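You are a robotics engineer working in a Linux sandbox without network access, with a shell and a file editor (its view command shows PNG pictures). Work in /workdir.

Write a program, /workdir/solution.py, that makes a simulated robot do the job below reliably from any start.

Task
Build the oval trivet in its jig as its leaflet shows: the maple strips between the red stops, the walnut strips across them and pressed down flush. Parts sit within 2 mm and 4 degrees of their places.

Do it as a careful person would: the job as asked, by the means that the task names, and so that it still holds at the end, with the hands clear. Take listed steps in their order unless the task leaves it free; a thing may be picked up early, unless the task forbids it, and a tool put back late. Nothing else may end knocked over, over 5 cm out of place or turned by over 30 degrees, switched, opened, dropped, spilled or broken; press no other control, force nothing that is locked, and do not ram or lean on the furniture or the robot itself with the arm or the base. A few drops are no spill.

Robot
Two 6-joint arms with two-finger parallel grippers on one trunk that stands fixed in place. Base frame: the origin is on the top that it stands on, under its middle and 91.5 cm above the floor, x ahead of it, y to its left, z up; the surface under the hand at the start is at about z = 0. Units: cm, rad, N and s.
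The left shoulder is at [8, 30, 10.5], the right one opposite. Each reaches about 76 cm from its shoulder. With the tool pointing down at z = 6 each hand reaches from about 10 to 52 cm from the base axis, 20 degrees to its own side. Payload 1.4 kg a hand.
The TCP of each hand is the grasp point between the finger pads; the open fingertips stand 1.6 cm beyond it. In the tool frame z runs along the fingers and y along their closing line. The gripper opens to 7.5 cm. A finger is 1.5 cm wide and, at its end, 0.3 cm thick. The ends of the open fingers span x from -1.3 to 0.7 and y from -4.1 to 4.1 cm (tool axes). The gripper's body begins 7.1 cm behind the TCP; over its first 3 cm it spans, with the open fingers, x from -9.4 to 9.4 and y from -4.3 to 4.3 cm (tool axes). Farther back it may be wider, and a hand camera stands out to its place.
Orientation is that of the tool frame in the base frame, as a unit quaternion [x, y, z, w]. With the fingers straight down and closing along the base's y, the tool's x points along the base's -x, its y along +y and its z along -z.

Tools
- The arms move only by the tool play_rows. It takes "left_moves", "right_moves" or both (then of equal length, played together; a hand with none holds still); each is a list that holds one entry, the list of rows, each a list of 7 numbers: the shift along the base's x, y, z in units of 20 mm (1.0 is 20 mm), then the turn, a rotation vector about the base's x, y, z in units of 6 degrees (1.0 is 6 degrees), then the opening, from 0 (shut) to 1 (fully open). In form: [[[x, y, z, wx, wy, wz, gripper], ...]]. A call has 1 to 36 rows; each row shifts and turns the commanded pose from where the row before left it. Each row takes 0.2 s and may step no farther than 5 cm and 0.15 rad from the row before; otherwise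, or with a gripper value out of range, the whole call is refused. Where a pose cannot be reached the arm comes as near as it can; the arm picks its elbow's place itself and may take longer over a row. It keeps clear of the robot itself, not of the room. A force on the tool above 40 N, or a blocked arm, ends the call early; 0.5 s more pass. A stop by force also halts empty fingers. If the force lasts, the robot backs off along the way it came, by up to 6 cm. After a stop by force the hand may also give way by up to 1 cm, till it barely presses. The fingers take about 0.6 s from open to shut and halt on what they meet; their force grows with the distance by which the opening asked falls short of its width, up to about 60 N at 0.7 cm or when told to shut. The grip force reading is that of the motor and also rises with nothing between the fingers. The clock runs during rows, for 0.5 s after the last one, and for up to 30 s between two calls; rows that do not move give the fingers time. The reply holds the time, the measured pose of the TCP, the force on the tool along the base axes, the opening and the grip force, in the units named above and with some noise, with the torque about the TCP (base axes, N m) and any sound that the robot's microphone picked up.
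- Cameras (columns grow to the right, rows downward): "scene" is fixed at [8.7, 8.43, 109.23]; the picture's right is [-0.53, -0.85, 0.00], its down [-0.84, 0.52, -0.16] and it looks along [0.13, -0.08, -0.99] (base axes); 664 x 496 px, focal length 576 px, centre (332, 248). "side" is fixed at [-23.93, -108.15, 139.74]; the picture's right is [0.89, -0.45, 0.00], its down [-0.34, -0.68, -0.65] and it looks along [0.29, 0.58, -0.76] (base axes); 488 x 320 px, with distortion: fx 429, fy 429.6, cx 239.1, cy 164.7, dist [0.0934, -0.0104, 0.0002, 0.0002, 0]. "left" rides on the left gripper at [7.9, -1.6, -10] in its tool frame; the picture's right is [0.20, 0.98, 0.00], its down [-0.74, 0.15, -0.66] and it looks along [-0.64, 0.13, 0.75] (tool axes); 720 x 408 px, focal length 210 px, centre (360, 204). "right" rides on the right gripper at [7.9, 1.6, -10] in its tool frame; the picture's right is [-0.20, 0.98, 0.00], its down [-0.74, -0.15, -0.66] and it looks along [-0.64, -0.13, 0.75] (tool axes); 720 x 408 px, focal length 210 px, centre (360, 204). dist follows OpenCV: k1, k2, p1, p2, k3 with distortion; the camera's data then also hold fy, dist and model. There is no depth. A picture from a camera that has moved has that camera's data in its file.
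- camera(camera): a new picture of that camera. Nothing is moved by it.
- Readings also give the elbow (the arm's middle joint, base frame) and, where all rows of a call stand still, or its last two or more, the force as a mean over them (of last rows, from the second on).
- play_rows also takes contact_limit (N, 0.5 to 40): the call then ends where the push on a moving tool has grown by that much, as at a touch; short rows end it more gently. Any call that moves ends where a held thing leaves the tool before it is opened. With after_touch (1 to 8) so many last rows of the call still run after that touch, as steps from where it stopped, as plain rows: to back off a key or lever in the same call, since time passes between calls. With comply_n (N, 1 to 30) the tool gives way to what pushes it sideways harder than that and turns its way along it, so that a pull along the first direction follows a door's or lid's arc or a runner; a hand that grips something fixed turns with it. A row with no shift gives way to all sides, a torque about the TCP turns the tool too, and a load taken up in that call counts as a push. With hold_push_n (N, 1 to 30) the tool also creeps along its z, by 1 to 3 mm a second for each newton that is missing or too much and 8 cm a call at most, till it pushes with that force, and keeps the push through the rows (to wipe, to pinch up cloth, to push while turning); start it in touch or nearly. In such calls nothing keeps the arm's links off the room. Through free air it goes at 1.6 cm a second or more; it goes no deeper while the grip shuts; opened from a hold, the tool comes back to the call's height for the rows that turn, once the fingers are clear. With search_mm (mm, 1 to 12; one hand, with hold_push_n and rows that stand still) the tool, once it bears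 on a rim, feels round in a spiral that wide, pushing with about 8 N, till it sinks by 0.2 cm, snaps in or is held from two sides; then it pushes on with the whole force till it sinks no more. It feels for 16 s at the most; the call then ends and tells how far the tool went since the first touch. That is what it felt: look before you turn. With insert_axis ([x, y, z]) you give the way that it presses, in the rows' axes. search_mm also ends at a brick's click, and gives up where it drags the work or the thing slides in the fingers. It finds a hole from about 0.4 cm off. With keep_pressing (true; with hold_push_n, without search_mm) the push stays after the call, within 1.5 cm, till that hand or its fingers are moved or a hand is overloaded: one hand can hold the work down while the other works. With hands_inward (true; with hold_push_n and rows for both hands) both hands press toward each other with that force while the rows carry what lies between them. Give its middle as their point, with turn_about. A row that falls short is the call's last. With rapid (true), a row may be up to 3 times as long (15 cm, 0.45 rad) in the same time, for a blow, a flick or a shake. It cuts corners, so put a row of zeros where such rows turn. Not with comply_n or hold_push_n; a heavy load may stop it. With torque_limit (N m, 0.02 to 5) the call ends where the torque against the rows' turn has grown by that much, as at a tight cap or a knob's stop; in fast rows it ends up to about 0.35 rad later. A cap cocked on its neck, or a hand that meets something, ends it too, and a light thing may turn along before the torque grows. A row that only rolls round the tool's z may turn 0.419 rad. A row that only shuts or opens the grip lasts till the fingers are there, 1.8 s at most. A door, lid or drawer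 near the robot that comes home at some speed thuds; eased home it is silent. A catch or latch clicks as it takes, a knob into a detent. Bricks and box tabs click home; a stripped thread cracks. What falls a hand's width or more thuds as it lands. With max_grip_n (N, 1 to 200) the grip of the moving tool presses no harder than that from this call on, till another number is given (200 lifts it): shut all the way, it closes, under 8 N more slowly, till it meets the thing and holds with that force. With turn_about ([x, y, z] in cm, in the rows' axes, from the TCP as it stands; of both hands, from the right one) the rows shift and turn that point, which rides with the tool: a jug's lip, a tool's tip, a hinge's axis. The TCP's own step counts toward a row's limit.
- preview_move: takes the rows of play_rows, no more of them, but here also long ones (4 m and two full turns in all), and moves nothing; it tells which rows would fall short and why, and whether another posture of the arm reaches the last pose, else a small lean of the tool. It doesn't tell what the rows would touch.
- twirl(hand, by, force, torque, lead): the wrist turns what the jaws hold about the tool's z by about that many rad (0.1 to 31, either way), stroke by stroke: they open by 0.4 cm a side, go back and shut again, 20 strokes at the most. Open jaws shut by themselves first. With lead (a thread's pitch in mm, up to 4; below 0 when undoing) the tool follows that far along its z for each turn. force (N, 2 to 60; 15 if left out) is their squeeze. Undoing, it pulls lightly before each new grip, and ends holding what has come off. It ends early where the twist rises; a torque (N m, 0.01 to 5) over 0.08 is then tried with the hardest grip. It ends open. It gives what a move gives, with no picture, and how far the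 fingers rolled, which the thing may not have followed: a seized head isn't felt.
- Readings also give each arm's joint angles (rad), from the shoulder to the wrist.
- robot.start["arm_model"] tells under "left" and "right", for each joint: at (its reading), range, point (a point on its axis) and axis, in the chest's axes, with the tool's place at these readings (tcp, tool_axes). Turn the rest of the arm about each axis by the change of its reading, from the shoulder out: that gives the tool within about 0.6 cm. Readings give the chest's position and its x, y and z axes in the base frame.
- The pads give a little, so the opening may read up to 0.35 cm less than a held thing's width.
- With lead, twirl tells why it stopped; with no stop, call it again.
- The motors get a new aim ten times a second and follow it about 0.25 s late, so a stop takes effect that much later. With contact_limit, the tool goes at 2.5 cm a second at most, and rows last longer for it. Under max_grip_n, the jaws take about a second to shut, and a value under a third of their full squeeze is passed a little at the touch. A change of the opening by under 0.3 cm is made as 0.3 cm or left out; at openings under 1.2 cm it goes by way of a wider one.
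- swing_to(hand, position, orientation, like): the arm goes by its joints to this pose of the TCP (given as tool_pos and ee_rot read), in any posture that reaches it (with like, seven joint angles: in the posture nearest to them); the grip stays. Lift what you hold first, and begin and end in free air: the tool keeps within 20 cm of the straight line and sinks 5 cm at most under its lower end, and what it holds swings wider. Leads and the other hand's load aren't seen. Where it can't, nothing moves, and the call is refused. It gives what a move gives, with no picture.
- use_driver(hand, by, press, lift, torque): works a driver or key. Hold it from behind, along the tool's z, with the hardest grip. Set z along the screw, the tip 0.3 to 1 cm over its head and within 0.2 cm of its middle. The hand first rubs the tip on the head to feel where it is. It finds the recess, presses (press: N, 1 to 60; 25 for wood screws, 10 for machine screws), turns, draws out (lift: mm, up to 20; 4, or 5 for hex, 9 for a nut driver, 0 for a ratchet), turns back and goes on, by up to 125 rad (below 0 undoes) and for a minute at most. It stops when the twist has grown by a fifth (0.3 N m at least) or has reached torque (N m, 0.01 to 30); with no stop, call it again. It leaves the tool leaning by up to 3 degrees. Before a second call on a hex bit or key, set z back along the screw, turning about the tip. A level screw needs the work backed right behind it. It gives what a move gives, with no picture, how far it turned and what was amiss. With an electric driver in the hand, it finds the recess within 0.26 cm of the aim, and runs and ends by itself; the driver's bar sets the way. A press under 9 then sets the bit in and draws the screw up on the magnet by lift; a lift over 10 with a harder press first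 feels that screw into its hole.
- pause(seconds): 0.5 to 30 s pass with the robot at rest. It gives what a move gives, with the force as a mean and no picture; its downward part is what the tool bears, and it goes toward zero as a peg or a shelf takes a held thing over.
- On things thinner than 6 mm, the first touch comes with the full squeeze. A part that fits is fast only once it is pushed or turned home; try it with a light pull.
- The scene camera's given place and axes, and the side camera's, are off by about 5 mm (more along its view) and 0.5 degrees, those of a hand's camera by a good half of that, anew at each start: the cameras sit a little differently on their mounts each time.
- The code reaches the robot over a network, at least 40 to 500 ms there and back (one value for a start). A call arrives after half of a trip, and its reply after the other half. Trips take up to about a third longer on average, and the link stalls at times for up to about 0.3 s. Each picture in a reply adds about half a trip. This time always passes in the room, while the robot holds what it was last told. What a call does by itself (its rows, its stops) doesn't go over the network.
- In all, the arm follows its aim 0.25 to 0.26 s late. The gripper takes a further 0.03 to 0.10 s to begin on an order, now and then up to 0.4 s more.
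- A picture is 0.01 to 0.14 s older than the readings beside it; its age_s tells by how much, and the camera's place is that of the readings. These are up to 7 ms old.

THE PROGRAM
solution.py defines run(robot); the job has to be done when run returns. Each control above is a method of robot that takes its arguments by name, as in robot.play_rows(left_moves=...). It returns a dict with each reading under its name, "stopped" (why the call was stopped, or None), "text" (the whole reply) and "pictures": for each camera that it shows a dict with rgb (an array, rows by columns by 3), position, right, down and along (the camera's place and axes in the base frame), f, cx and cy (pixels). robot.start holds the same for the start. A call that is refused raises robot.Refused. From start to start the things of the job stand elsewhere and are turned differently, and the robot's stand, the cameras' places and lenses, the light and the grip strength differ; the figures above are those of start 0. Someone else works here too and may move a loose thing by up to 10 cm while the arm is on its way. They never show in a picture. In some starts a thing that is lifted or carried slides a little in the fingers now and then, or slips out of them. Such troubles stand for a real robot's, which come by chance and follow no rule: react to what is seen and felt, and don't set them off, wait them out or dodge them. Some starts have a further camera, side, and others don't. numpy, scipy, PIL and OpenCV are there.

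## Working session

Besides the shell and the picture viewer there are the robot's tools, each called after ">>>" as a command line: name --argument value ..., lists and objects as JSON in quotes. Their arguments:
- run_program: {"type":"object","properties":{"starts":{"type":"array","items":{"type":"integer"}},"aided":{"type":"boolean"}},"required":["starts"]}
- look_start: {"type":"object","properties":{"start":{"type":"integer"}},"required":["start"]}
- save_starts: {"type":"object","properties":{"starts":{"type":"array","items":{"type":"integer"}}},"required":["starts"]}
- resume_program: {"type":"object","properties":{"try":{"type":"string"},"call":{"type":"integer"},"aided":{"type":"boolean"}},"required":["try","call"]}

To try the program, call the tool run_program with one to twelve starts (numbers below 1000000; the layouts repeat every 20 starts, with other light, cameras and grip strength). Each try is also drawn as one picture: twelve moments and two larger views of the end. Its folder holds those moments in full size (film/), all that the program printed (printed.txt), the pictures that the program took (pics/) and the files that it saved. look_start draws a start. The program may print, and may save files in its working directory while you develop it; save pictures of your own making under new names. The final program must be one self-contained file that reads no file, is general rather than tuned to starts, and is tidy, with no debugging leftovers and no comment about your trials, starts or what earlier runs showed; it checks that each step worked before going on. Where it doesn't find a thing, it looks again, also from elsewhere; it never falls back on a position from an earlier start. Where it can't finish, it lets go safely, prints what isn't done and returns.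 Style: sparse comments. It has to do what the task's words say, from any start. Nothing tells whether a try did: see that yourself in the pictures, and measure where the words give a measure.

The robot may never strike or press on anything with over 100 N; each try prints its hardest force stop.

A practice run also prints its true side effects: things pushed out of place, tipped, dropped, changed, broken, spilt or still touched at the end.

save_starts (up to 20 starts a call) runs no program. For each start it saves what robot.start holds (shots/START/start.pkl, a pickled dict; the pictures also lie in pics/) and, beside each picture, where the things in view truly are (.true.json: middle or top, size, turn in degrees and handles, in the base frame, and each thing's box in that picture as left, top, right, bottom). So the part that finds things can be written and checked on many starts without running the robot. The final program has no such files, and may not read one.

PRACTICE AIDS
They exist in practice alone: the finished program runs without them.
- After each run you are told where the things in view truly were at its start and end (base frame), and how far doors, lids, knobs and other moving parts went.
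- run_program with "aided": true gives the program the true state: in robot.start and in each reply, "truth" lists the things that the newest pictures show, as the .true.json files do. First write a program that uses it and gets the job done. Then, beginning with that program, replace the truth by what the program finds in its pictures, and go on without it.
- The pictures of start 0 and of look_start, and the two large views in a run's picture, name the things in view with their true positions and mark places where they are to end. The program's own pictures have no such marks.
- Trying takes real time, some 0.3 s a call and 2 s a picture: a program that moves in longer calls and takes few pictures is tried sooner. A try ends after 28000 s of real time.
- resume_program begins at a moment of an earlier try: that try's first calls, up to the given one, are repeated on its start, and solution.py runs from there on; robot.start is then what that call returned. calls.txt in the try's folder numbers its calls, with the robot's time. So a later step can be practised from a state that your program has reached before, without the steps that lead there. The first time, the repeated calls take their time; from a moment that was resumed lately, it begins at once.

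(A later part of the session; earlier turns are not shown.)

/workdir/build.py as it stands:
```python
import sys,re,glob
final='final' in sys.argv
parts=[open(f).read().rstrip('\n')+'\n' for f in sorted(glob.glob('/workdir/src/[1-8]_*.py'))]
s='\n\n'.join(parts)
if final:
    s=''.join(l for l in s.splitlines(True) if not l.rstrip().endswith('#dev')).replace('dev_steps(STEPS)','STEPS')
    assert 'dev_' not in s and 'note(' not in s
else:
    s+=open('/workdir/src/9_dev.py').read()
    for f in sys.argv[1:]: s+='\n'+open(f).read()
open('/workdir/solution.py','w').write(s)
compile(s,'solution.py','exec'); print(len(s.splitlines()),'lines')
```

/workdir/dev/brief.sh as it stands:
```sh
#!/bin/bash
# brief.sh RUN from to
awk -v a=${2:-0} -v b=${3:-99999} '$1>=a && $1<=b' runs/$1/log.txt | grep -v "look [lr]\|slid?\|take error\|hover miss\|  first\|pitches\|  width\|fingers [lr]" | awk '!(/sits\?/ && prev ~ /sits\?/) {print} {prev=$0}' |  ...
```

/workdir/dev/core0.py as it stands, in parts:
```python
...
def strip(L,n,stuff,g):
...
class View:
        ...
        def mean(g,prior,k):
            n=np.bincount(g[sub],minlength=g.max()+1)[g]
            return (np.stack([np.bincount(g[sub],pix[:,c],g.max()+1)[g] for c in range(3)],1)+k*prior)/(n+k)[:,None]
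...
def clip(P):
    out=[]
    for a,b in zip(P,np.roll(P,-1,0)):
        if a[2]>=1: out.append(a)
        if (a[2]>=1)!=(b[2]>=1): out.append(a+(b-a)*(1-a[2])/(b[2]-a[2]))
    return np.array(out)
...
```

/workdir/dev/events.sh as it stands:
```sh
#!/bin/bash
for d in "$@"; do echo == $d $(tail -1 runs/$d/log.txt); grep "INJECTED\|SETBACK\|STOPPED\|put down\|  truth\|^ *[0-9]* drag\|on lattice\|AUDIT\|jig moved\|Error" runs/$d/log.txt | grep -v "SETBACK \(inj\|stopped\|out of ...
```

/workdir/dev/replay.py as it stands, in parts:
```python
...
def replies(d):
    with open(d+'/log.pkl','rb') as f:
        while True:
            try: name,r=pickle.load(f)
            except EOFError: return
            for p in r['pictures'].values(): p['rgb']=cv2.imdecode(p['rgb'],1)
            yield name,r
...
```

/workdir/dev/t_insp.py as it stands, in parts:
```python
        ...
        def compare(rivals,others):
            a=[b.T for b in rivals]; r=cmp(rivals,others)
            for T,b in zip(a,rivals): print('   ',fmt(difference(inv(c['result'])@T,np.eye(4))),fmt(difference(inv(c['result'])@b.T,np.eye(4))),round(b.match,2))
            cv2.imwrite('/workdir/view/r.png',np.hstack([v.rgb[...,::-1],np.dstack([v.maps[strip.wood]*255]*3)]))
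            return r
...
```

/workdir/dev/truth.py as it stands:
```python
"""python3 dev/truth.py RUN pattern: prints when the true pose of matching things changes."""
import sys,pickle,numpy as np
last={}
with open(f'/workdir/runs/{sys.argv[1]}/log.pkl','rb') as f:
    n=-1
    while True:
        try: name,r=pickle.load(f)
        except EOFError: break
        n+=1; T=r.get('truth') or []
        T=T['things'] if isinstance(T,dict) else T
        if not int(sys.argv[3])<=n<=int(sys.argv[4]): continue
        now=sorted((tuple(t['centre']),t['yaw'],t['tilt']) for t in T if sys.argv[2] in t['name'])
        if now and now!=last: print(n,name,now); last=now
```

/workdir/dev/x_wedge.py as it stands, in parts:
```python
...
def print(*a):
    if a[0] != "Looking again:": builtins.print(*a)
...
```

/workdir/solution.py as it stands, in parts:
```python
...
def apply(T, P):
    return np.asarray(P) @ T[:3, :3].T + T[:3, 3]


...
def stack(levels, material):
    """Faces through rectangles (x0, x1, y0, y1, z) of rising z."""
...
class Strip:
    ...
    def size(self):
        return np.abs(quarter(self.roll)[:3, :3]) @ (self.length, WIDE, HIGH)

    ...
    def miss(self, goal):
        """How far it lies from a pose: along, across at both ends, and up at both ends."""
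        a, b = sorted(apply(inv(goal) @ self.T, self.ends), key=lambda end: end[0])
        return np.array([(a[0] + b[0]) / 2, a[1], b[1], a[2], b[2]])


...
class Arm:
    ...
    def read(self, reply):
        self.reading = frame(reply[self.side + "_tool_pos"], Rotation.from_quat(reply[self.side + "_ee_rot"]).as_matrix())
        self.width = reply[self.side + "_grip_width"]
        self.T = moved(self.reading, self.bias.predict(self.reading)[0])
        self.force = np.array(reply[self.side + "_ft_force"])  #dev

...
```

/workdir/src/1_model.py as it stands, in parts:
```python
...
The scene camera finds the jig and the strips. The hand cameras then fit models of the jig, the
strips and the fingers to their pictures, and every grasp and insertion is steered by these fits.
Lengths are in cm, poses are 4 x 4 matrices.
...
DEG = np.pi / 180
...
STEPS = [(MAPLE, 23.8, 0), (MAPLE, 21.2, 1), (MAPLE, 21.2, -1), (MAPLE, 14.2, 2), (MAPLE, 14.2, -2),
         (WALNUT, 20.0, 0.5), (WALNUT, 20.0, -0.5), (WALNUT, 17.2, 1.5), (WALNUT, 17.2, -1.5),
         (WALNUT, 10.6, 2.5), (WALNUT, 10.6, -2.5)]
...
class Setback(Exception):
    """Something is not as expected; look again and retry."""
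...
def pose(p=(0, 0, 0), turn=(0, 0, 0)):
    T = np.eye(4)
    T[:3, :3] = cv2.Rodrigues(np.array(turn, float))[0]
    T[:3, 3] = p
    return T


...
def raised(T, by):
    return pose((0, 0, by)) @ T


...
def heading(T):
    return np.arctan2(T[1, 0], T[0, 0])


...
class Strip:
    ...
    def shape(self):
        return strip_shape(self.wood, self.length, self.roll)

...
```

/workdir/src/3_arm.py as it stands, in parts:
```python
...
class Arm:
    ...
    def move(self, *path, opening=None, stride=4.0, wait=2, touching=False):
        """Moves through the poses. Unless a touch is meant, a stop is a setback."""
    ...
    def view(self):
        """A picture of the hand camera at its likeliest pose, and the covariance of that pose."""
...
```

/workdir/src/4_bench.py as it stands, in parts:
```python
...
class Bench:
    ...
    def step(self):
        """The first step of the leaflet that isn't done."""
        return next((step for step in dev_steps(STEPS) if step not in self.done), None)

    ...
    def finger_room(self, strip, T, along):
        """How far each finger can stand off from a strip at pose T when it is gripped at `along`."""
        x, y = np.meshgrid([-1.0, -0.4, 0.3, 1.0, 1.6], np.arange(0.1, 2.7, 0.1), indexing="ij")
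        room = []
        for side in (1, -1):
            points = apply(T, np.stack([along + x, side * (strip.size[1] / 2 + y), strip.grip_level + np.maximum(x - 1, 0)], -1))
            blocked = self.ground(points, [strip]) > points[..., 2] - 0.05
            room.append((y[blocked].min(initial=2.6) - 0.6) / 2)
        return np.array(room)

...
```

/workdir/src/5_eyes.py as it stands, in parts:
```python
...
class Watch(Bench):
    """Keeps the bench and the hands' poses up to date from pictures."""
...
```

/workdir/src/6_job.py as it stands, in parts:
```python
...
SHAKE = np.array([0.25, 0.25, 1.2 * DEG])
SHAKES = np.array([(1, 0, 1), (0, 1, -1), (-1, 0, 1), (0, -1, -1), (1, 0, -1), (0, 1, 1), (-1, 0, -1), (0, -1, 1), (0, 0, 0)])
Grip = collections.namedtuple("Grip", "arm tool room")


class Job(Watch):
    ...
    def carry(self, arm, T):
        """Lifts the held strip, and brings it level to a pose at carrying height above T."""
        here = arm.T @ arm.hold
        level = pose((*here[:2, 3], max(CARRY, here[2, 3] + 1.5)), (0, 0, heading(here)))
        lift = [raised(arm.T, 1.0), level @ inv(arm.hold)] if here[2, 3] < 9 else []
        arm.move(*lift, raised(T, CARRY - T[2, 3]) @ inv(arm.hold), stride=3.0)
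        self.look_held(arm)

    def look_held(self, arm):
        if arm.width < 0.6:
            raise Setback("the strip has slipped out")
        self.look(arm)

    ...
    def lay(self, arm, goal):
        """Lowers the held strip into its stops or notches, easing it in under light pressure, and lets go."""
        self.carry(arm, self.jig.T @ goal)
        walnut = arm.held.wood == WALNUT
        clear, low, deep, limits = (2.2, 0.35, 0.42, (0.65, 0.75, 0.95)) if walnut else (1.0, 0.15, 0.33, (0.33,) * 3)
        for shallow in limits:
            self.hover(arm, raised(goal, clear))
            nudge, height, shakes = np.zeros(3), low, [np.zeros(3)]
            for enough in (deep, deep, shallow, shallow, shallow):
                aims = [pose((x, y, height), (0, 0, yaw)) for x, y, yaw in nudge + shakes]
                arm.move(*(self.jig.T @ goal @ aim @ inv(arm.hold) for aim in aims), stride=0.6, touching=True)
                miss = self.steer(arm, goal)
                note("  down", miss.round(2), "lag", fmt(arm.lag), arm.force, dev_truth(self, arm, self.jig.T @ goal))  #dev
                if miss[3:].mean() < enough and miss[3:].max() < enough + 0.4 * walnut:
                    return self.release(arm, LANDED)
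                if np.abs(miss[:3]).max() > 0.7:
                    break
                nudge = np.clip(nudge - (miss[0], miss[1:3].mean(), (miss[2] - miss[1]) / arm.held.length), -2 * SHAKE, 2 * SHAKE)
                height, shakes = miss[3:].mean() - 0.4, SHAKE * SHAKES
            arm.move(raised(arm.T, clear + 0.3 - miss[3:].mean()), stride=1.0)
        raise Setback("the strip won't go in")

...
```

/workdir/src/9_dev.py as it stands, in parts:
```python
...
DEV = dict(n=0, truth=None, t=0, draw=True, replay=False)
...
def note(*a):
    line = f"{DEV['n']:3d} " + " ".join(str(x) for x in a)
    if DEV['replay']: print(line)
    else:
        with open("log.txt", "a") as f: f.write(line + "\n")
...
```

```bash
cd /workdir; grep -h " board \[\|INJECTED board" runs/028_*/log.txt; dev/events.sh 028_start212; n=$(grep "bench is not" runs/028_start212/log.txt | awk '{print $1}' | head -1); awk -v a=$((n-8)) -v b=$((n)) '$1>=a && $1<=b' runs/028_start212/log.txt | cut -c1-200; dev/brief.sh 028_start212 $((n+1)) $((n+50)) 200
```

```text
  9 INJECTED board 1.67 1.11
  9 board [1.50 0.50 0.00 | 0.0 0.0 0.0] [1.66 0.50 0.00 | -0.0 0.0 0.1]
  9 INJECTED board -2.1 2.79
  9 board [-1.75 2.75 0.00 | 0.0 0.0 0.0] [-1.83 2.75 0.00 | 0.0 -0.0 0.0]
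  9 INJECTED board -0.95 1.06
  9 board [-0.75 0.75 0.00 | 0.0 0.0 0.0] [-0.83 0.79 0.00 | 0.0 -0.0 0.1]
== 028_start212 455 cpu 182
  9 INJECTED board 1.67 1.11
 21 INJECTED park on jig
 21 put down at [30.5  0.5  3.5] 0
 62 INJECTED park on jig
 62 put down at [30.6  0.5  4.8] 0
129 INJECTED park on jig
129 put down at [30.6  0.5  5.3] 0
165 SETBACK the bench is not as it was seen 
181 drag [[-0.1, 1.0], [-0.1, 1.0], [-0.15, 1.0], [-0.15, 1.0], [-0.15, 1.0]]
185 SETBACK the strip had to be dragged clear 
273 put down at [ 32.9 -20.    1.8] 0
303 put down at [46.9 -1.   2.1] 90
157 STEP (4, 14.2, 2)
159     look l [-0.08 -0.03 -0.06 | 0.1 0.2 0.1] sd 0.33 0.65 chi1 20:0.67/150 17:0.78/189 17:0.71/71 20:0.62/99 10:0.85/73 14:0.71/196 board:0.04/122 jig:0.66/892 fingers:0.55/109
159   rolls 1 0:0.76/212/z3.6=0.00 0:0.74/199/z3.5=-0.05 2:0.56/183/z3.7=-0.42 3:0.48/191/z3.7=-0.44 0:0.38/206/z3.6=-0.51 1:0.34/208/z3.7=-0.79
159   pitches [1.21 0.96 0.   0.81 1.1 ]
159   sits? [ 0.07  0.07  0.15 -0.04  0.18] 0.71 TRUE [-0.  0. -0.] yaw -90.0 tilt 0
159 STEP (4, 14.2, -2)
161     look l [-0.28 -0.06 0.02 | -0.4 0.6 0.8] sd 0.31 0.34 0.47 chi11 14:0.63/209 board:0.30/202 fingers:0.78/109
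161   rolls 1 0:0.64/208/z2.1=0.00 3:0.35/192/z1.8=-0.52 2:0.36/185/z2.1=-0.64 1:0.21/202/z1.8=-0.94
161   pitches [1.13 0.91 0.   0.81 1.1 ]
163     look l [0.06 0.20 0.04 | -0.2 0.4 0.2] sd 0.35 0.48 0.52 chi7 14:0.66/204 board:0.04/255 jig:0.68/485 fingers:0.92/109
163   rolls 2 2.5:0.54/311/z1.9=0.00 2.5:0.54/311/z1.9=-0.00 0:0.42/395/z2.1=-0.04 3.5:0.35/358/z2.1=-0.09 3.5:0.36/360/z2.1=-0.18 0:0.32/400/z2.1=-0.19 0:0.32/400/z2.1=-0.19
163   pitches [0.69 0.54 0.   0.45 0.66]
163   sits? [ 30.43  -7.86 -22.06  -1.65  -1.56] 0.66 TRUE [3.4 0.  0. ] yaw -90.0 tilt 0
163 take left [3.07 0.00 -0.27 | 0.0 -20.0 0.0] [0.15 1.  ]
165     lost [-0.10 -0.08 0.12 | 0.1 0.1 -0.2] 1 [np.float64(0.21), np.float64(0.2)]
165 SETBACK the bench is not as it was seen 
174 survey kit [33.51  0.52] 0 14.2:[ 8.3 30.3  2.1]@0 20.0:[  4.9 -21.3   2.1]@0 20.0:[  2.1 -39.1   0.9]@-1
177   sits? [-0.    0.04 -0.05  0.07 -0.12] 0.77 TRUE [0. 0. 0.] yaw -90.0 tilt 0
177 STEP (4, 14.2, -2)
179   rolls 1 0:0.60/205/z2.1=0.00 3:0.33/190/z1.8=-0.51 2:0.38/181/z2.1=-0.59 1:0.32/205/z1.8=-0.79
181   rolls 2 2.5:0.53/310/z1.8=0.00 0:0.37/401/z2.1=-0.03 0:0.36/401/z2.1=-0.04 0:0.36/401/z2.1=-0.05 3.5:0.39/325/z2.1=-0.05 3.5:0.39/325/z2.1=-0.05 2.5:0.51/311/z1.8=-0.08
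181   sits? [ 30.35  -7.73 -21.93  -1.64  -1.68] 0.63 TRUE [ 3.4  0.  -0. ] yaw -90.0 tilt 0
181 drag [[-0.1, 1.0], [-0.1, 1.0], [-0.15, 1.0], [-0.15, 1.0], [-0.15, 1.0]]
184   pressed lag [0.01 -1.33 -0.72 | -4.0 0.4 -0.4] [-2.6  2.5 16.5]
185 SETBACK the strip had to be dragged clear 
198 survey kit [33.48  0.55] 0 14.2:[ 8.6 30.   2.1]@0 20.0:[  4.9 -21.3   2.1]@0 20.0:[  2.2 -39.1   0.9]@-1
201   sits? [-0.    0.03 -0.03  0.06 -0.06] 0.73 TRUE [ 0.  0. -0.] yaw -90.0 tilt 0
201 STEP (4, 14.2, -2)
203   rolls 1 0:0.66/208/z2.1=0.00 2:0.53/191/z2.1=-0.27 1:0.36/200/z1.8=-0.58 3:0.15/235/z1.8=-1.02
205   rolls 2 0:0.55/416/z2.1=0.00 0:0.55/416/z2.1=-0.00 0:0.55/413/z2.1=-0.00 0:0.55/413/z2.1=-0.00 2.5:0.51/323/z2.1=-0.20 3.5:0.38/390/z2.3=-0.23 3.5:0.38/390/z2.3=-0.23
205   sits? [ 30.22  -8.28 -22.48  -1.41  -1.41] 0.67 TRUE [3.4 0.  0. ] yaw -90.0 tilt 0
205 take left [-0.33 0.00 -0.42 | 0.0 -20.0 0.0] [1. 1.]
```

```bash
cd /workdir && cat > dev/x_seek.py <<'EOF'
# the scene camera doesn't find the jig at first; a medium walnut is let go on top of a laid one
_find_jig = find_jig
def find_jig(view):
    if view.height > 300 and not DEV.get('sought'): return None
    return _find_jig(view)
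_seek = Watch.seek_jig
def seek_jig(self):
    _seek(self); DEV['sought'] = True; note("INJECTED seek_jig found", self.jig.T[:2, 3].round(2), round(heading(self.jig.T) / DEG))
Watch.seek_jig = seek_jig
_lay = Job.lay
def lay(self, arm, goal):
    d = DEV.setdefault('dropped', set())
    if self.step in d or self.step not in (STEPS[7], STEPS[10]): return _lay(self, arm, goal)
    d.add(self.step)
    G2 = self.jig.T @ pose((0.5, -np.sign(self.step[2]) * 3.4, 1.8)) @ goal
    self.carry(arm, G2)
    for _ in range(2):
        arm.move(raised(G2, 0.3) @ inv(arm.hold), stride=1.0); self.look_held(arm)
    arm.move(opening=2.4, wait=4, touching=True); arm.move(raised(arm.T, 3), touching=True)
    note("INJECTED DROP", self.step, "0 of 0 []")
    raise Setback("injected")
Job.lay = lay
EOF
python3 build.py dev/x_seek.py
```

```text
1692 lines
```

>>> run_program --starts '[214,216,217]' --aided true

```text
start 214: the program ran to its end; ended at 873 s after 409 calls; force stops 0; side effects: none; picture: runs/029_start214/film.png
truly, at the start (base frame, cm): short notched maple strip middle [28.8, 21.0, 2.1], turned 0.0 degrees; medium notched maple strip middle [36.0, 29.8, 2.1], turned 0.0 degrees; long notched maple strip middle [36.0, 12.2, 2.1], turned 0.0 degrees; medium notched maple strip middle [37.0, 16.6, 2.1], turned 0.0 degrees; short notched maple strip middle [41.0, 25.4, 2.1], turned 0.0 degrees; short notched walnut strip middle [28.5, -31.0, 2.1], turned 0.0 degrees; medium notched walnut strip middle [34.0, -22.2, 2.1], turned 0.0 degrees; long notched walnut strip middle [36.0, -39.8, 2.1], turned 0.0 degrees; long notched walnut strip middle [37.5, -26.6, 2.1], turned 0.0 degrees; medium notched walnut strip middle [39.0, -35.4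, 2.1], turned 0.0 degrees; short notched walnut strip middle [43.0, -31.0, 2.1], turned 0.0 degrees; trivet leaflet middle [63.1, -25.0, 13.3], turned -90.0 degrees; featherboard leaflet middle [63.1, 19.0, 13.3], turned -90.0 degrees; grey kit board middle [36.0, -5.0, 0.6], turned -90.0 degrees; trivet jig middle [32.5, -5.0, 2.2], turned -90.0 degrees; ear defenders middle [58.0, -56.6, 4.1], turned -90.0 degrees
truly, at the end (base frame, cm): short notched maple strip middle [39.3, -5.0, 3.5], turned -90.0 degrees; medium notched maple strip middle [29.1, -5.0, 3.5], turned -90.0 degrees; long notched maple strip middle [32.5, -5.0, 3.5], turned -90.0 degrees; medium notched maple strip middle [35.9, -5.0, 3.5], turned -90.0 degrees; short notched maple strip middle [25.7, -5.0, 3.5], turned -90.0 degrees; short notched walnut strip middle [32.5, 3.5, 3.5], turned 0.0 degrees; medium notched walnut strip middle [32.5, 0.1, 3.5], turned 0.0 degrees; long notched walnut strip middle [32.5, -6.7, 3.5], turned 0.0 degrees; long notched walnut strip middle [32.5, -3.3, 3.5], turned 0.0 degrees; medium notched walnut strip middle [32.5, -10.1, 3.5], turned 0.0 degrees; short notched walnut strip middle [32.5, -13.5, 3.5], turned 0.0 degrees; trivet jig middle [32.5, -5.0, 2.2], turned -90.0 degrees; grey kit board middle [36.0, -5.0, 0.6], turned -90.0 degrees; trivet leaflet middle [63.1, -25.0, 13.3], turned -90.0 degrees; featherboard leaflet middle [63.1, 19.0, 13.3], turned -90.0 degrees; ear defenders middle [58.0, -56.6, 4.1], turned -90.0 degrees
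Looking again: the jig was not found
Looking again: the jig was not found
Looking again: the jig was not found
Looking again: injected
Looking again: injected

start 216: the program ran to its end; ended at 923 s after 420 calls; force stops 0; side effects: none; picture: runs/029_start216/film.png
truly, at the start (base frame, cm): short notched maple strip middle [28.8, 21.0, 2.1], turned 0.0 degrees; medium notched maple strip middle [36.0, 29.8, 2.1], turned 0.0 degrees; long notched maple strip middle [36.0, 12.2, 2.1], turned 0.0 degrees; medium notched maple strip middle [37.0, 16.6, 2.1], turned 0.0 degrees; short notched maple strip middle [41.0, 25.4, 2.1], turned 0.0 degrees; short notched walnut strip middle [28.5, -31.0, 2.1], turned 0.0 degrees; medium notched walnut strip middle [34.0, -22.2, 2.1], turned 0.0 degrees; long notched walnut strip middle [36.0, -39.8, 2.1], turned 0.0 degrees; long notched walnut strip middle [37.5, -26.6, 2.1], turned 0.0 degrees; medium notched walnut strip middle [39.0, -35.4, 2.1], turned 0.0 degrees; short notched walnut strip middle [43.0, -31.0, 2.1], turned 0.0 degrees; trivet leaflet middle [63.1, -25.0, 13.3], turned -90.0 degrees; featherboard leaflet middle [63.1, 19.0, 13.3], turned -90.0 degrees; grey kit board middle [36.0, -5.0, 0.6], turned -90.0 degrees; trivet jig middle [32.5, -5.0, 2.2], turned -90.0 degrees; ear defenders middle [58.0, -56.6, 4.1], turned -90.0 degrees
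truly, at the end (base frame, cm): short notched maple strip middle [39.3, -5.0, 3.5], turned -90.0 degrees; medium notched maple strip middle [29.1, -5.0, 3.5], turned -90.0 degrees; long notched maple strip middle [32.5, -5.0, 3.5], turned -90.0 degrees; medium notched maple strip middle [35.9, -5.0, 3.5], turned -90.0 degrees; short notched maple strip middle [25.7, -5.0, 3.5], turned -90.0 degrees; short notched walnut strip middle [32.5, 3.5, 3.5], turned 0.0 degrees; medium notched walnut strip middle [32.5, 0.1, 3.5], turned 0.0 degrees; long notched walnut strip middle [32.5, -6.7, 3.5], turned 0.0 degrees; long notched walnut strip middle [32.5, -3.3, 3.5], turned 0.0 degrees; medium notched walnut strip middle [32.5, -10.1, 3.5], turned 0.0 degrees; short notched walnut strip middle [32.5, -13.5, 3.5], turned 0.0 degrees; trivet jig middle [32.5, -5.0, 2.2], turned -90.0 degrees; grey kit board middle [36.0, -5.0, 0.6], turned -90.0 degrees; trivet leaflet middle [63.1, -25.0, 13.3], turned -90.0 degrees; featherboard leaflet middle [63.1, 19.0, 13.3], turned -90.0 degrees; ear defenders middle [58.0, -56.6, 4.1], turned -90.0 degrees
Looking again: the jig was not found
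Looking again: the jig was not found
Looking again: the jig was not found
Looking again: the bench is not as it was seen
Looking again: injected
Looking again: the strip is not where it was seen
Looking again: injected

start 217: the program ran to its end; ended at 1383 s after 669 calls; force stops 2, the hardest at 54 N; side effects: none; picture: runs/029_start217/film.png
truly, at the start (base frame, cm): short notched maple strip middle [23.8, 21.0, 2.1], turned 0.0 degrees; medium notched maple strip middle [31.0, 29.8, 2.1], turned 0.0 degrees; long notched maple strip middle [31.0, 12.2, 2.1], turned 0.0 degrees; medium notched maple strip middle [32.0, 16.6, 2.1], turned 0.0 degrees; short notched maple strip middle [36.0, 25.4, 2.1], turned 0.0 degrees; short notched walnut strip middle [23.5, -31.0, 2.1], turned 0.0 degrees; medium notched walnut strip middle [29.0, -22.2, 2.1], turned 0.0 degrees; long notched walnut strip middle [31.0, -39.8, 2.1], turned 0.0 degrees; long notched walnut strip middle [32.5, -26.6, 2.1], turned 0.0 degrees; medium notched walnut strip middle [34.0, -35.4, 2.1], turned 0.0 degrees; short notched walnut strip middle [38.0, -31.0, 2.1], turned 0.0 degrees; trivet leaflet middle [58.1, -25.0, 13.3], turned -90.0 degrees; featherboard leaflet middle [58.1, 19.0, 13.3], turned -90.0 degrees; grey kit board middle [31.0, -5.0, 0.6], turned -90.0 degrees; trivet jig middle [27.5, -5.0, 2.2], turned -90.0 degrees; ear defenders middle [53.0, -56.6, 4.1], turned -90.0 degrees
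truly, at the end (base frame, cm): short notched maple strip middle [34.4, -5.0, 3.5], turned -90.0 degrees; medium notched maple strip middle [24.2, -5.0, 3.5], turned -90.0 degrees; long notched maple strip middle [27.6, -5.0, 3.5], turned -90.0 degrees; medium notched maple strip middle [31.0, -5.0, 3.5], turned -90.0 degrees; short notched maple strip middle [20.8, -5.0, 3.5], turned -90.0 degrees; short notched walnut strip middle [27.6, 3.5, 3.5], turned 0.0 degrees; medium notched walnut strip middle [27.6, -10.1, 3.5], turned 0.0 degrees; long notched walnut strip middle [27.6, -6.7, 3.5], turned 0.0 degrees; long notched walnut strip middle [27.6, -3.3, 3.5], turned 0.0 degrees; medium notched walnut strip middle [27.6, 0.1, 3.5], turned 0.0 degrees; short notched walnut strip middle [27.6, -13.5, 3.5], turned 0.0 degrees; trivet jig middle [27.5, -5.0, 2.2], turned -90.0 degrees; grey kit board middle [31.0, -5.0, 0.6], turned -90.0 degrees; featherboard leaflet middle [58.1, 19.0, 13.3], turned -90.0 degrees; trivet leaflet middle [58.1, -25.0, 13.3], turned -90.0 degrees; ear defenders middle [53.0, -56.6, 4.1], turned -90.0 degrees
Looking again: the jig was not found
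Looking again: the jig was not found
Looking again: the jig was not found
Looking again: the bench is not as it was seen
Looking again: the strip is not where it was seen
Looking again: stopped in row 15 (right hand): the held thing left the tool; the commanded pose is now the measured one
Looking again: injected
Looking again: no hand can get over the strip
Looking again: the strip doesn't sit in its place
Looking again: the strip won't go in
Looking again: stopped in row 7 (right hand): the held thing left the tool; the commanded pose is now the measured one
Looking again: injected
Looking again: the strip is not where it was seen
Looking again: no hand can get over the strip
Looking again: no hand can get over the strip
Looking again: the strip is not where it was seen
```

```bash
cd /workdir && dev/events.sh 029_start214 029_start216 029_start217; grep -h "lost \[" runs/029_*/log.txt | cut -c1-150
```

```text
== 029_start214 409 cpu 87
  9 SETBACK the jig was not found 
 18 SETBACK the jig was not found 
 30 SETBACK the jig was not found 
 32 INJECTED seek_jig found [31.25 -3.  ] -2
239 DROP (5, 17.2, 1.5)
252   on lattice? [0.6 1.6 5.3] 0.79 0.97
361 DROP (5, 10.6, -2.5)
374   on lattice? [ 0.4 -5.1  5.3] 0.62 0.99
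== 029_start216 420 cpu 101
  9 SETBACK the jig was not found 
 18 SETBACK the jig was not found 
 30 SETBACK the jig was not found 
 32 INJECTED seek_jig found [31.5 -6.5] 0
 43 SETBACK the bench is not as it was seen 
249 DROP (5, 17.2, 1.5)
262   on lattice? [0.4 1.7 5.3] 0.86 0.97
344 SETBACK the strip is not where it was seen 
371 DROP (5, 10.6, -2.5)
387   on lattice? [ 0.4 -4.9  5.3] 0.63 0.98
== 029_start217 669 cpu 200
  9 SETBACK the jig was not found 
 18 SETBACK the jig was not found 
 30 SETBACK the jig was not found 
 32 INJECTED seek_jig found [29.   -6.25] 4
 62 SETBACK the bench is not as it was seen 
 92 SETBACK the strip is not where it was seen 
248 STOPPED right stopped in row 15 (right hand): the held thing left the tool
304 DROP (5, 17.2, 1.5)
347 SETBACK no hand can get over the strip 
359 AUDIT flags (5, 20.0, 0.5)
364 SETBACK the strip doesn't sit in its place 
434 SETBACK the strip won't go in 
438 put down at [ 30.1 -22.2   2.1] 4
439 STOPPED right stopped in row 7 (right hand): the held thing left the tool
529 DROP (5, 10.6, -2.5)
542 AUDIT flags (5, 17.2, -1.5)
549 STOPPED right stopped in row 7 (right hand): the force on the tool passed its limit at 54 N 
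557 SETBACK the strip is not where it was seen 
569 AUDIT flags (5, 17.2, -1.5)
576 STOPPED right stopped in row 7 (right hand): the force on the tool passed its limit at 52 N 
581 SETBACK no hand can get over the strip 
593 SETBACK no hand can get over the strip 
611 SETBACK the strip is not where it was seen 
 43     lost [-0.00 -0.02 -0.05 | -0.1 -0.1 0.0] 0 [np.float64(0.23), np.float64(0.24)]
 62     lost [-0.04 0.02 0.06 | -0.0 -0.0 0.0] 0 [np.float64(0.17), np.float64(0.12)]
```

```bash
cd /workdir && dev/brief.sh 029_start217 300 440 200 | grep -v "STEP" | awk '!/down \[/ || (++n%4==1)' | cut -c1-190 | head -60; python3 dev/truth.py 029_start217 "medium notched walnut" 295 445 | cut -c1-130 | head -20
```

```text
304 INJECTED DROP (5, 17.2, 1.5) 0 of 0 []
304 SETBACK injected 
314 survey kit [28.97 -6.22] 4 17.2:[  6.5 -30.3   2.1]@4 10.6:[ 10.5 -26.    2.1]@4 10.6:[ -4.  -25.8   2.1]@4 17.2:[-22.2  38.9   0.9]@4
317   sits? [ 0.02  0.01  0.01 -0.03  0.01] 0.42 TRUE [-0.  0. -0.] yaw 0.0 tilt 0
319   rolls 1 0:0.89/193/z2.1=0.00 2:0.59/203/z2.1=-0.52 1:0.29/212/z1.8=-1.00 3:0.22/207/z1.8=-1.04
319   sits? [  6.52 -35.5  -35.51  -1.4   -1.4 ] 0.89 TRUE [-0.  -3.4 -0. ] yaw 0.0 tilt 0
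319 take right [-2.03 0.00 0.03 | 0.0 -20.0 0.0] [1. 1.]
334   down [ 0.   -0.   -0.02  0.46  0.54] lag [0.00 0.04 -0.13 | -0.3 0.2 0.2] [-0.9 -1.   0. ] TRUE [0.1 0.  0.4] yaw 0.0 tilt 0
341   rolls 1 0:0.83/144/z3.4=0.00 2:0.45/120/z4.6=-0.50 0:0.59/186/z4.6=-0.58 3:0.36/216/z4.4=-0.91 1:0.30/210/z4.9=-1.00 0:0.12/189/z4.2=-1.06
341   sits? [ 0.04  0.01  0.02 -0.15 -0.06] 0.84 TRUE [ 0.  0. -0.] yaw 0.0 tilt 0
344   pressed lag [0.06 -0.06 -0.65 | -0.1 -0.2 -0.2] [-1.1 -0.8 10.4]
347   rolls 1 0:0.82/146/z3.4=0.00 0:0.57/190/z4.6=-0.62 2:0.37/166/z5.1=-0.77 3:0.37/211/z4.3=-0.90 1:0.33/200/z4.5=-0.91 0:0.13/194/z4.2=-1.07
347   sits? [ 0.04  0.02  0.02 -0.15 -0.04] 0.84 TRUE [0. 0. 0.] yaw 0.0 tilt 0
347 SETBACK no hand can get over the strip 
356 survey kit [28.97 -6.24] 4 10.6:[ -4.  -25.8   2.1]@4 10.6:[ 10.5 -25.8   2.1]@4 17.2:[-22.2  39.2   0.9]@4
359   sits? [ 0.02  0.01  0.01 -0.04  0.02] 0.36 TRUE [ 0.  0. -0.] yaw 0.0 tilt 0
359 AUDIT flags (5, 20.0, 0.5)
359   sits? [ 0.02 -0.01  0.04 -0.06  0.02] 0.75 TRUE [ 0. -0. -0.] yaw 0.0 tilt 0
361   rolls 1 2:0.50/176/z5.1=0.00 0:0.46/161/z3.4=-0.03 0:0.44/164/z3.8=-0.06 0:0.35/179/z4.0=-0.12 0:0.35/179/z4.0=-0.12 3:0.39/235/z4.3=-0.15 3:0.39/235/z4.3=-0.15
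364   rolls 2 3.5:0.49/381/z5.1=0.00 2:0.47/456/z5.3=-0.04 2:0.46/458/z5.3=-0.04 2:0.46/458/z5.3=-0.04 0:0.51/448/z4.7=-0.05 0:0.51/448/z4.7=-0.05 0:0.50/444/z4.7=-0.06
364   sits? [ 1.88 -0.08 -0.14  1.57  1.64] 0.45 TRUE [0. 0. 0.] yaw 0.0 tilt 0
364 SETBACK the strip doesn't sit in its place 
376 survey kit [28.98 -6.22] 4 20.0:[-0.1  2.   5.3]@4 10.6:[ -4.  -25.8   2.1]@4 10.6:[ 10.5 -25.8   2.1]@4 17.2:[-22.2  39.2   0.9]@4
379   sits? [ 0.    0.02  0.04 -0.06  0.02] 0.79 TRUE [-0.  0.  0.] yaw 0.0 tilt 0
381   rolls 1 0:0.62/209/z4.4=0.00 0:0.64/222/z5.0=-0.00 0:0.41/171/z3.4=-0.23 2:0.42/258/z5.3=-0.35 1:0.30/250/z4.9=-0.49 0:0.27/217/z4.2=-0.52 0:0.15/154/z3.3=-0.56
384   rolls 2 0:0.58/450/z5.2=0.00 0:0.44/421/z4.9=-0.18 0:0.44/421/z4.5=-0.20 2:0.48/494/z5.3=-0.22 0:0.42/428/z4.7=-0.23 0.5:0.48/357/z3.9=-0.24 2:0.43/448/z4.5=-0.24
384   sits? [ 1.78  0.02 -0.07  1.67  1.69] 0.25 TRUE [-0.  0.  0.] yaw 0.0 tilt 0
384 take right [-2.03 0.00 0.03 | 0.0 -20.0 0.0] [1. 1.]
414   down [0.11 0.06 0.15 1.44 2.12] lag [-0.15 0.06 -0.88 | 0.4 1.5 -0.1] [-5.  -3.4 23.2] TRUE [-0.  0.  0.] yaw 0.0 tilt 0
422   down [ 0.03 -0.    0.12  1.77  1.77] lag [-0.05 -0.42 -0.37 | -0.5 0.3 -0.4] [-1.2 -1.5  6.4] TRUE [0.1 0.  0. ] yaw 0.0 tilt 0
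434 SETBACK the strip won't go in 
438 put down at [ 30.1 -22.2   2.1] 4
439 STOPPED right stopped in row 7 (right hand): the held thing left the tool
439 SETBACK stopped in row 7 (right hand): the held thing left the tool
295 camera [((29.0, -22.2, 2.1), 0.0, 0), ((34.0, -35.4, 2.1), 0.0, 0)]
297 play_rows [((27.9, -3.2, 8.0), 0.0, 0), ((34.0, -35.4, 2.1), 0.0, 0)]
299 play_rows [((27.8, -3.3, 5.6), 0.0, 1), ((34.0, -35.4, 2.1), 0.0, 0)]
301 play_rows [((28.1, -3.4, 5.6), 0.0, 1), ((34.0, -35.4, 2.1), 0.0, 0)]
303 play_rows [((28.1, -3.4, 5.3), 0.0, 0), ((34.0, -35.4, 2.1), 0.0, 0)]
325 play_rows [((27.9, 0.4, 8.0), 0.0, 0), ((28.1, -3.4, 5.3), 0.0, 0)]
327 play_rows [((27.3, -0.1, 5.6), 0.0, 1), ((28.1, -3.4, 5.3), 0.0, 0)]
329 play_rows [((27.6, 0.3, 5.9), 0.0, 0), ((28.1, -3.4, 5.3), 0.0, 0)]
331 play_rows [((27.4, 0.0, 5.6), 0.0, 1), ((28.1, -3.4, 5.3), 0.0, 0)]
333 play_rows [((27.6, 0.1, 3.9), 0.0, 0), ((28.1, -3.4, 5.3), 0.0, 0)]
335 play_rows [((27.6, 0.1, 3.6), 0.0, 0), ((28.1, -3.4, 5.3), 0.0, 0)]
337 play_rows [((27.6, 0.1, 3.7), 0.0, 0), ((28.1, -3.4, 5.3), 0.0, 0)]
338 play_rows [((27.5, 0.1, 3.5), 0.0, 0), ((28.1, -3.4, 5.3), 0.0, 0)]
390 play_rows [((27.5, 0.1, 3.5), 0.0, 0), ((28.1, -3.3, 5.3), 0.0, 2)]
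391 play_rows [((26.5, -3.1, 8.1), 0.0, 1), ((27.5, 0.1, 3.5), 0.0, 0)]
393 play_rows [((26.3, -3.4, 5.8), 2.0, 4), ((27.5, 0.1, 3.5), 0.0, 0)]
395 play_rows [((26.3, -3.4, 5.8), 2.0, 3), ((27.5, 0.1, 3.5), 0.0, 0)]
397 play_rows [((26.3, -3.4, 5.7), 2.0, 3), ((27.5, 0.1, 3.5), 0.0, 0)]
399 play_rows [((26.4, -3.3, 5.7), 2.0, 3), ((27.5, 0.1, 3.5), 0.0, 0)]
401 play_rows [((26.5, -3.3, 5.3), 2.0, 0), ((27.5, 0.1, 3.5), 0.0, 0)]
```

```bash
cd /workdir && dev/brief.sh 029_start217 525 625 200 | cut -c1-190 | awk '!/sits/ || /[0-9]\.[3-9][0-9]? *\]/' | head -50; python3 dev/truth.py 029_start217 "short notched walnut" 520 660 | cut -c1-130 | head -12
```

```text
529 INJECTED DROP (5, 10.6, -2.5) 0 of 0 []
529 SETBACK injected 
539 survey kit [29.06 -6.26] 4 10.6:[-12.7  39.3   0.9]@-0
542 AUDIT flags (5, 17.2, -1.5)
542 STEP (5, 17.2, -1.5)
544   rolls 1 2:0.53/163/z5.2=0.00 0:0.57/143/z4.4=-0.02 0:0.54/143/z3.4=-0.02 0:0.54/143/z3.4=-0.02 2:0.48/219/z5.4=-0.15 1:0.40/181/z5.0=-0.18 1:0.42/229/z5.0=-0.21
546   rolls 2 0:0.52/305/z3.5=0.00 0:0.52/305/z3.5=-0.00 0:0.52/305/z3.5=-0.00 0:0.52/305/z3.5=-0.00 0:0.52/309/z3.5=-0.00 0:0.52/309/z3.5=-0.00 2:0.49/355/z5.3=-0.07
549 STOPPED right stopped in row 7 (right hand): the force on the tool passed its limit at 54 N (the readings are from after the stop)
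549   pressed lag [0.00 0.00 0.00 | 0.0 -0.0 -0.0] [-0.2 -0.1  4.7]
550 STEP (5, 17.2, -1.5)
552   rolls 1 0:0.55/145/z3.4=0.00 0:0.55/145/z3.4=-0.00 2:0.42/211/z5.0=-0.18 0:0.34/156/z4.0=-0.20 0:0.34/156/z4.0=-0.20 1:0.30/223/z4.8=-0.26 1:0.27/175/z4.8=-0.30
554   rolls 2 0:0.52/291/z3.5=0.00 0:0.52/291/z3.5=-0.00 0:0.51/291/z3.5=-0.00 0:0.51/291/z3.5=-0.00 0:0.51/292/z3.5=-0.00 0:0.51/291/z3.5=-0.01 0:0.51/291/z3.5=-0.01
554 STEP (5, 10.6, -2.5)
557   rolls 1 2:0.17/108/z0.9=0.00 3:0.16/107/z0.6=-0.01 0:0.15/103/z0.9=-0.01 1:0.20/95/z0.6=-0.03 0:0.20/95/z0.9=-0.12 2:0.17/97/z0.9=-0.14 1:0.16/100/z0.6=-0.15
557 SETBACK the strip is not where it was seen 
566 survey kit [29.03 -6.22] 4 10.6:[-15.9  35.5   0.9]@66
569 AUDIT flags (5, 17.2, -1.5)
569 STEP (5, 17.2, -1.5)
571   rolls 1 2:0.57/151/z5.2=0.00 0:0.57/138/z4.4=-0.04 0:0.50/140/z3.4=-0.10 0:0.50/140/z3.4=-0.10 2:0.44/216/z5.3=-0.21 3:0.39/158/z4.5=-0.23 3:0.44/209/z4.5=-0.25
573   rolls 2 0:0.50/306/z3.5=0.00 0:0.50/306/z3.5=-0.00 0:0.48/305/z3.5=-0.02 0:0.48/305/z3.5=-0.02 0:0.48/305/z3.5=-0.02 0:0.48/305/z3.5=-0.02 2:0.47/361/z5.3=-0.05
576 STOPPED right stopped in row 7 (right hand): the force on the tool passed its limit at 52 N (the readings are from after the stop)
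576   pressed lag [0.00 0.00 0.00 | 0.0 -0.0 -0.0] [-1.  -1.4  5.4]
577 STEP (5, 17.2, -1.5)
579   rolls 1 0:0.48/143/z3.4=0.00 0:0.48/143/z3.4=-0.00 2:0.39/171/z5.2=-0.12 2:0.42/215/z5.2=-0.12 3:0.42/214/z4.4=-0.18 1:0.26/170/z4.7=-0.24 3:0.35/217/z4.4=-0.25
581   rolls 2 0:0.49/282/z3.5=0.00 0:0.49/282/z3.5=-0.00 0:0.49/282/z3.5=-0.00 0:0.49/282/z3.5=-0.00 0:0.49/282/z3.5=-0.00 0:0.49/282/z3.5=-0.00 0:0.47/282/z3.5=-0.02
581 STEP (5, 10.6, -2.5)
581 SETBACK no hand can get over the strip 
590 survey kit [29.   -6.22] 4 10.6:[-15.9  35.5   0.9]@64
593 STEP (5, 10.6, -2.5)
593 SETBACK no hand can get over the strip 
605 survey kit [28.99 -6.21] 4 10.6:[-12.5  39.2   0.9]@4
608 STEP (5, 10.6, -2.5)
611   rolls 1 1:0.15/87/z0.6=0.00 0:0.18/92/z0.9=-0.03 3:0.08/90/z0.6=-0.05 0:0.17/83/z0.9=-0.07 2:0.12/107/z0.9=-0.11 1:0.18/83/z0.6=-0.12 3:0.12/92/z0.6=-0.13
611 SETBACK the strip is not where it was seen 
520 camera [((27.6, 3.5, 3.5), 0.0, 0), ((38.0, -31.0, 2.1), 0.0, 0)]
521 play_rows [((27.6, 3.5, 3.5), 0.0, 0), ((38.0, -30.9, 2.1), 0.0, 0)]
522 play_rows [((27.6, 3.5, 3.5), 0.0, 0), ((28.1, -10.0, 7.8), 0.0, 0)]
524 play_rows [((27.6, 3.5, 3.5), 0.0, 0), ((28.0, -10.2, 5.7), 0.0, 1)]
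526 play_rows [((27.6, 3.5, 3.5), 0.0, 0), ((28.1, -10.1, 5.7), 0.0, 1)]
527 camera [((27.6, 3.5, 3.5), 0.0, 0), ((28.1, -10.1, 5.6), 0.0, 1)]
528 play_rows [((27.6, 3.5, 3.5), 0.0, 0), ((28.1, -10.2, 5.3), 0.0, 0)]
649 play_rows [((27.6, 3.5, 3.5), 0.0, 0), ((28.1, -10.2, 5.3), 1.0, 0)]
650 play_rows [((27.5, -13.5, 7.8), 0.0, 0), ((27.6, 3.5, 3.5), 0.0, 0)]
652 play_rows [((27.6, -13.5, 5.9), 0.0, 0), ((27.6, 3.5, 3.5), 0.0, 0)]
654 play_rows [((27.6, -13.5, 3.8), 0.0, 0), ((27.6, 3.5, 3.5), 0.0, 0)]
656 play_rows [((27.5, -13.5, 3.7), 0.0, 0), ((27.6, 3.5, 3.5), 0.0, 0)]
```

```bash
cd /workdir && ls runs/029_start217/ov | grep plan; python3 - <<'EOF'
import cv2,numpy as np,glob,sys
sys.path.insert(0,'/workdir')
from dev.replay import replies
ims=[cv2.resize(cv2.imread(f'runs/029_start217/ov/{n}_plan.png'),None,fx=1.2,fy=1.2) for n in ('314','539')]
P=[r['pictures']['scene']['rgb'] for i,(n,r) in enumerate(replies('runs/029_start217')) if n=='camera' and 'scene' in r['pictures'] and 529<i<=539]
top=np.hstack([cv2.resize(p[...,::-1],None,fx=.75,fy=.75) for p in P]); bot=np.hstack(ims)
W=max(top.shape[1],bot.shape[1]); pad=lambda a:np.pad(a,((0,0),(0,W-a.shape[1]),(0,0)))
cv2.imwrite('view/r.png',np.vstack([pad(top),pad(bot)]))
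EOF
```

```text
071_plan.png
104_plan.png
258_plan.png
314_plan.png
356_plan.png
376_plan.png
449_plan.png
539_plan.png
566_plan.png
590_plan.png
605_plan.png
640_plan.png
```

View /workdir/view/r.png

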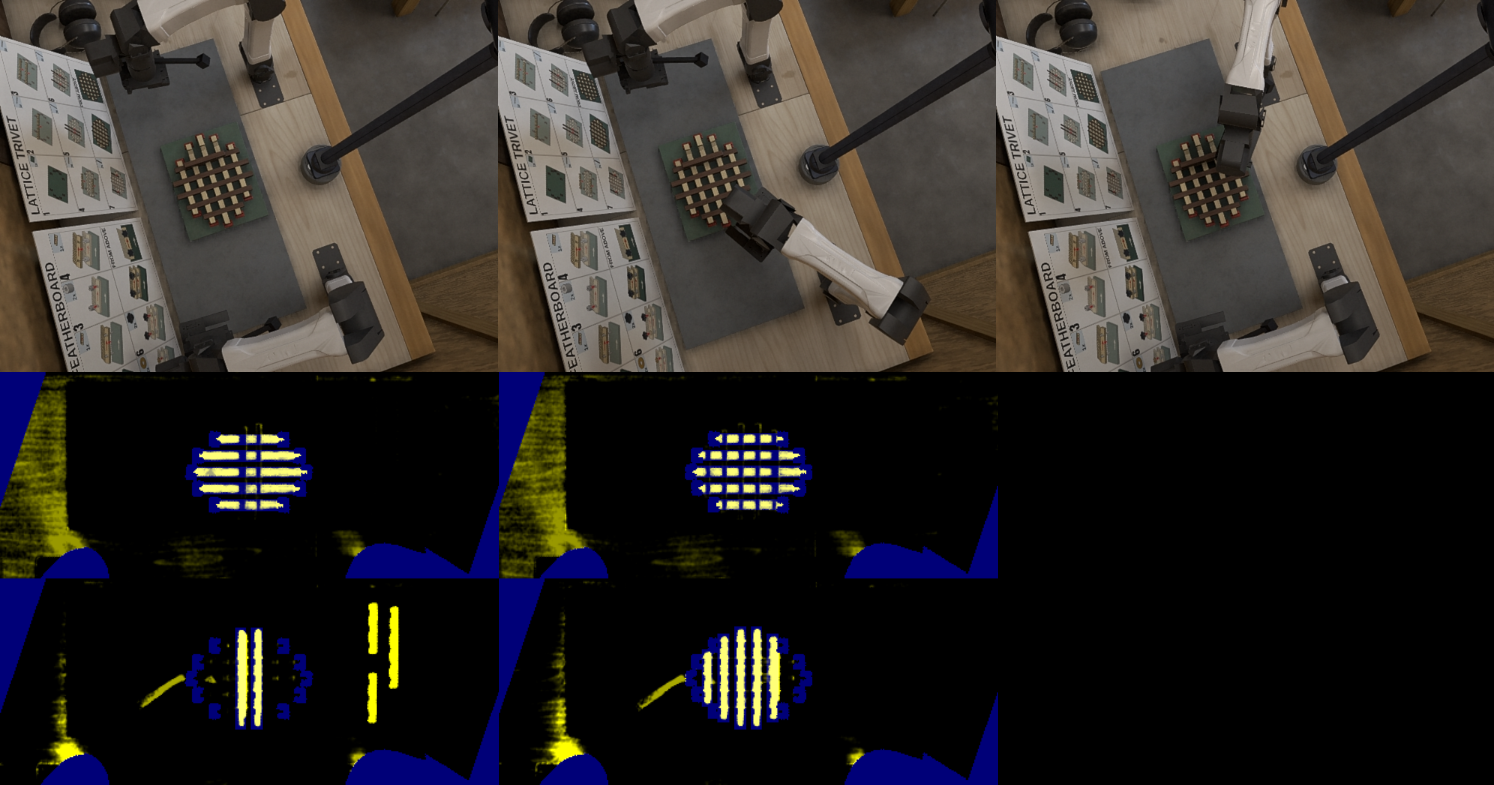

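```bash
cd /workdir && python3 - <<'EOF'
from dev.sub import sub
sub('src/4_bench.py','''            points = apply(T, np.stack([along + x, side * (strip.size[1] / 2 + y), strip.grip_level + np.maximum(x - 1, 0)], -1))
''','''            points = apply(T, np.stack([along + x, side * (strip.size[1] / 2 + y), z], -1))
''')
sub('src/4_bench.py','''        room = []
        for side in (1, -1):
''','''        z, room = strip.grip_level + np.maximum(x - 1, 0), []
        for side in (1, -1):
''')
sub('src/6_job.py','''SHAKES = np.array([(1, 0, 1), (0, 1, -1), (-1, 0, 1), (0, -1, -1), (1, 0, -1), (0, 1, 1), (-1, 0, -1), (0, -1, 1), (0, 0, 0)])
''','''SHAKES = np.array([(1, 0, 1), (0, 1, -1), (-1, 0, 1), (0, -1, -1),
                   (1, 0, -1), (0, 1, 1), (-1, 0, -1), (0, -1, 1), (0, 0, 0)])
''')
sub('src/6_job.py','''                nudge = np.clip(nudge - (miss[0], miss[1:3].mean(), (miss[2] - miss[1]) / arm.held.length), -2 * SHAKE, 2 * SHAKE)
''','''                off = miss[0], miss[1:3].mean(), (miss[2] - miss[1]) / arm.held.length
                nudge = np.clip(nudge - off, -2 * SHAKE, 2 * SHAKE)
''')
EOF
python3 build.py final; awk '{ if (length($0)>120) print length($0)": "NR": "$0 }' solution.py | cut -c1-150
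python3 - <<'EOF'
import ast,re,collections
src=open('/workdir/solution.py').read(); t=ast.parse(src)
words=collections.Counter(re.findall(r'[A-Za-z_]\w*',src))
for n in ast.walk(t):
    if isinstance(n,(ast.FunctionDef,ast.ClassDef)) and words[n.name]<2: print('unused def',n.name)
    if isinstance(n,ast.FunctionDef):
        st={x.id for x in ast.walk(n) if isinstance(x,ast.Name) and isinstance(x.ctx,ast.Store)}|{a.arg for a in n.args.args}
        ld={x.id for x in ast.walk(n) if isinstance(x,ast.Name) and isinstance(x.ctx,ast.Load)}
        u=st-ld-{'_','self'}
        if u: print(n.name,'unused',u)
for n in t.body:
    if isinstance(n,ast.Assign):
        for x in ast.walk(n.targets[0]):
            if isinstance(x,ast.Name) and words[x.id]<2: print('unused const',x.id)
st={x.attr for x in ast.walk(t) if isinstance(x,ast.Attribute) and isinstance(x.ctx,ast.Store)}
ld={x.attr for x in ast.walk(t) if isinstance(x,ast.Attribute) and isinstance(x.ctx,ast.Load)}
print('attrs never read',st-ld)
print([l for l in src.split('\n') if '#' in l])
EOF
```

```text
1570 lines
124: 356:         self.backdrop = SimpleNamespace(label=blank.astype(np.int32), near=blank, material=[OTHER], normal=np.zeros((1, 3)))
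124: 491:     clouds = [(view, likeness, apply(inv(T), P), weights) for view in views for likeness, P, weights in view.clouds(bodies)]
121: 527:         score = cv2.matchTemplate(plan.astype(np.float32), pattern - pattern.mean(), cv2.TM_CCORR) / (pattern ** 2).sum()
121: 545:         score = cv2.matchTemplate(plan, np.ones(np.array(plan.shape) - int(2 * margin / CELL), np.float32), cv2.TM_CCORR)
122: 701:         self.reading = frame(reply[self.side + "_tool_pos"], Rotation.from_quat(reply[self.side + "_ee_rot"]).as_matrix())
125: 794:         self.board = Body(Shape(stack([(*BOARD, 0), (*BOARD, BOARD_TOP)], GREY)), None, slack(0.04, 0.04, *[1e-3] * 3, 0.05))
125: 1156:                     body = Body(trial.shape, raised(trial.T, -0.5 * sunk), CAUGHT if sunk or trial.roll % 1 else trial.slack)
unused def run
unused def lag
attrs never read set()
["# The leaflet's steps: wood, length and offset from the jig's middle in pitches.", '# ---------------------------------------------------------------- poses', '# ---------------------------------------------------------------- shapes', '# ---------------------------------------------------------------- vision', '# ---------------------------------------------------------------- arms', '# ---------------------------------------------------------------- what stands where', '# ---------------------------------------------------------------- looking', '    # ------------------------------------------------------------ the scene camera', '    # ------------------------------------------------------------ the hand cameras', '# ---------------------------------------------------------------- the job']
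```

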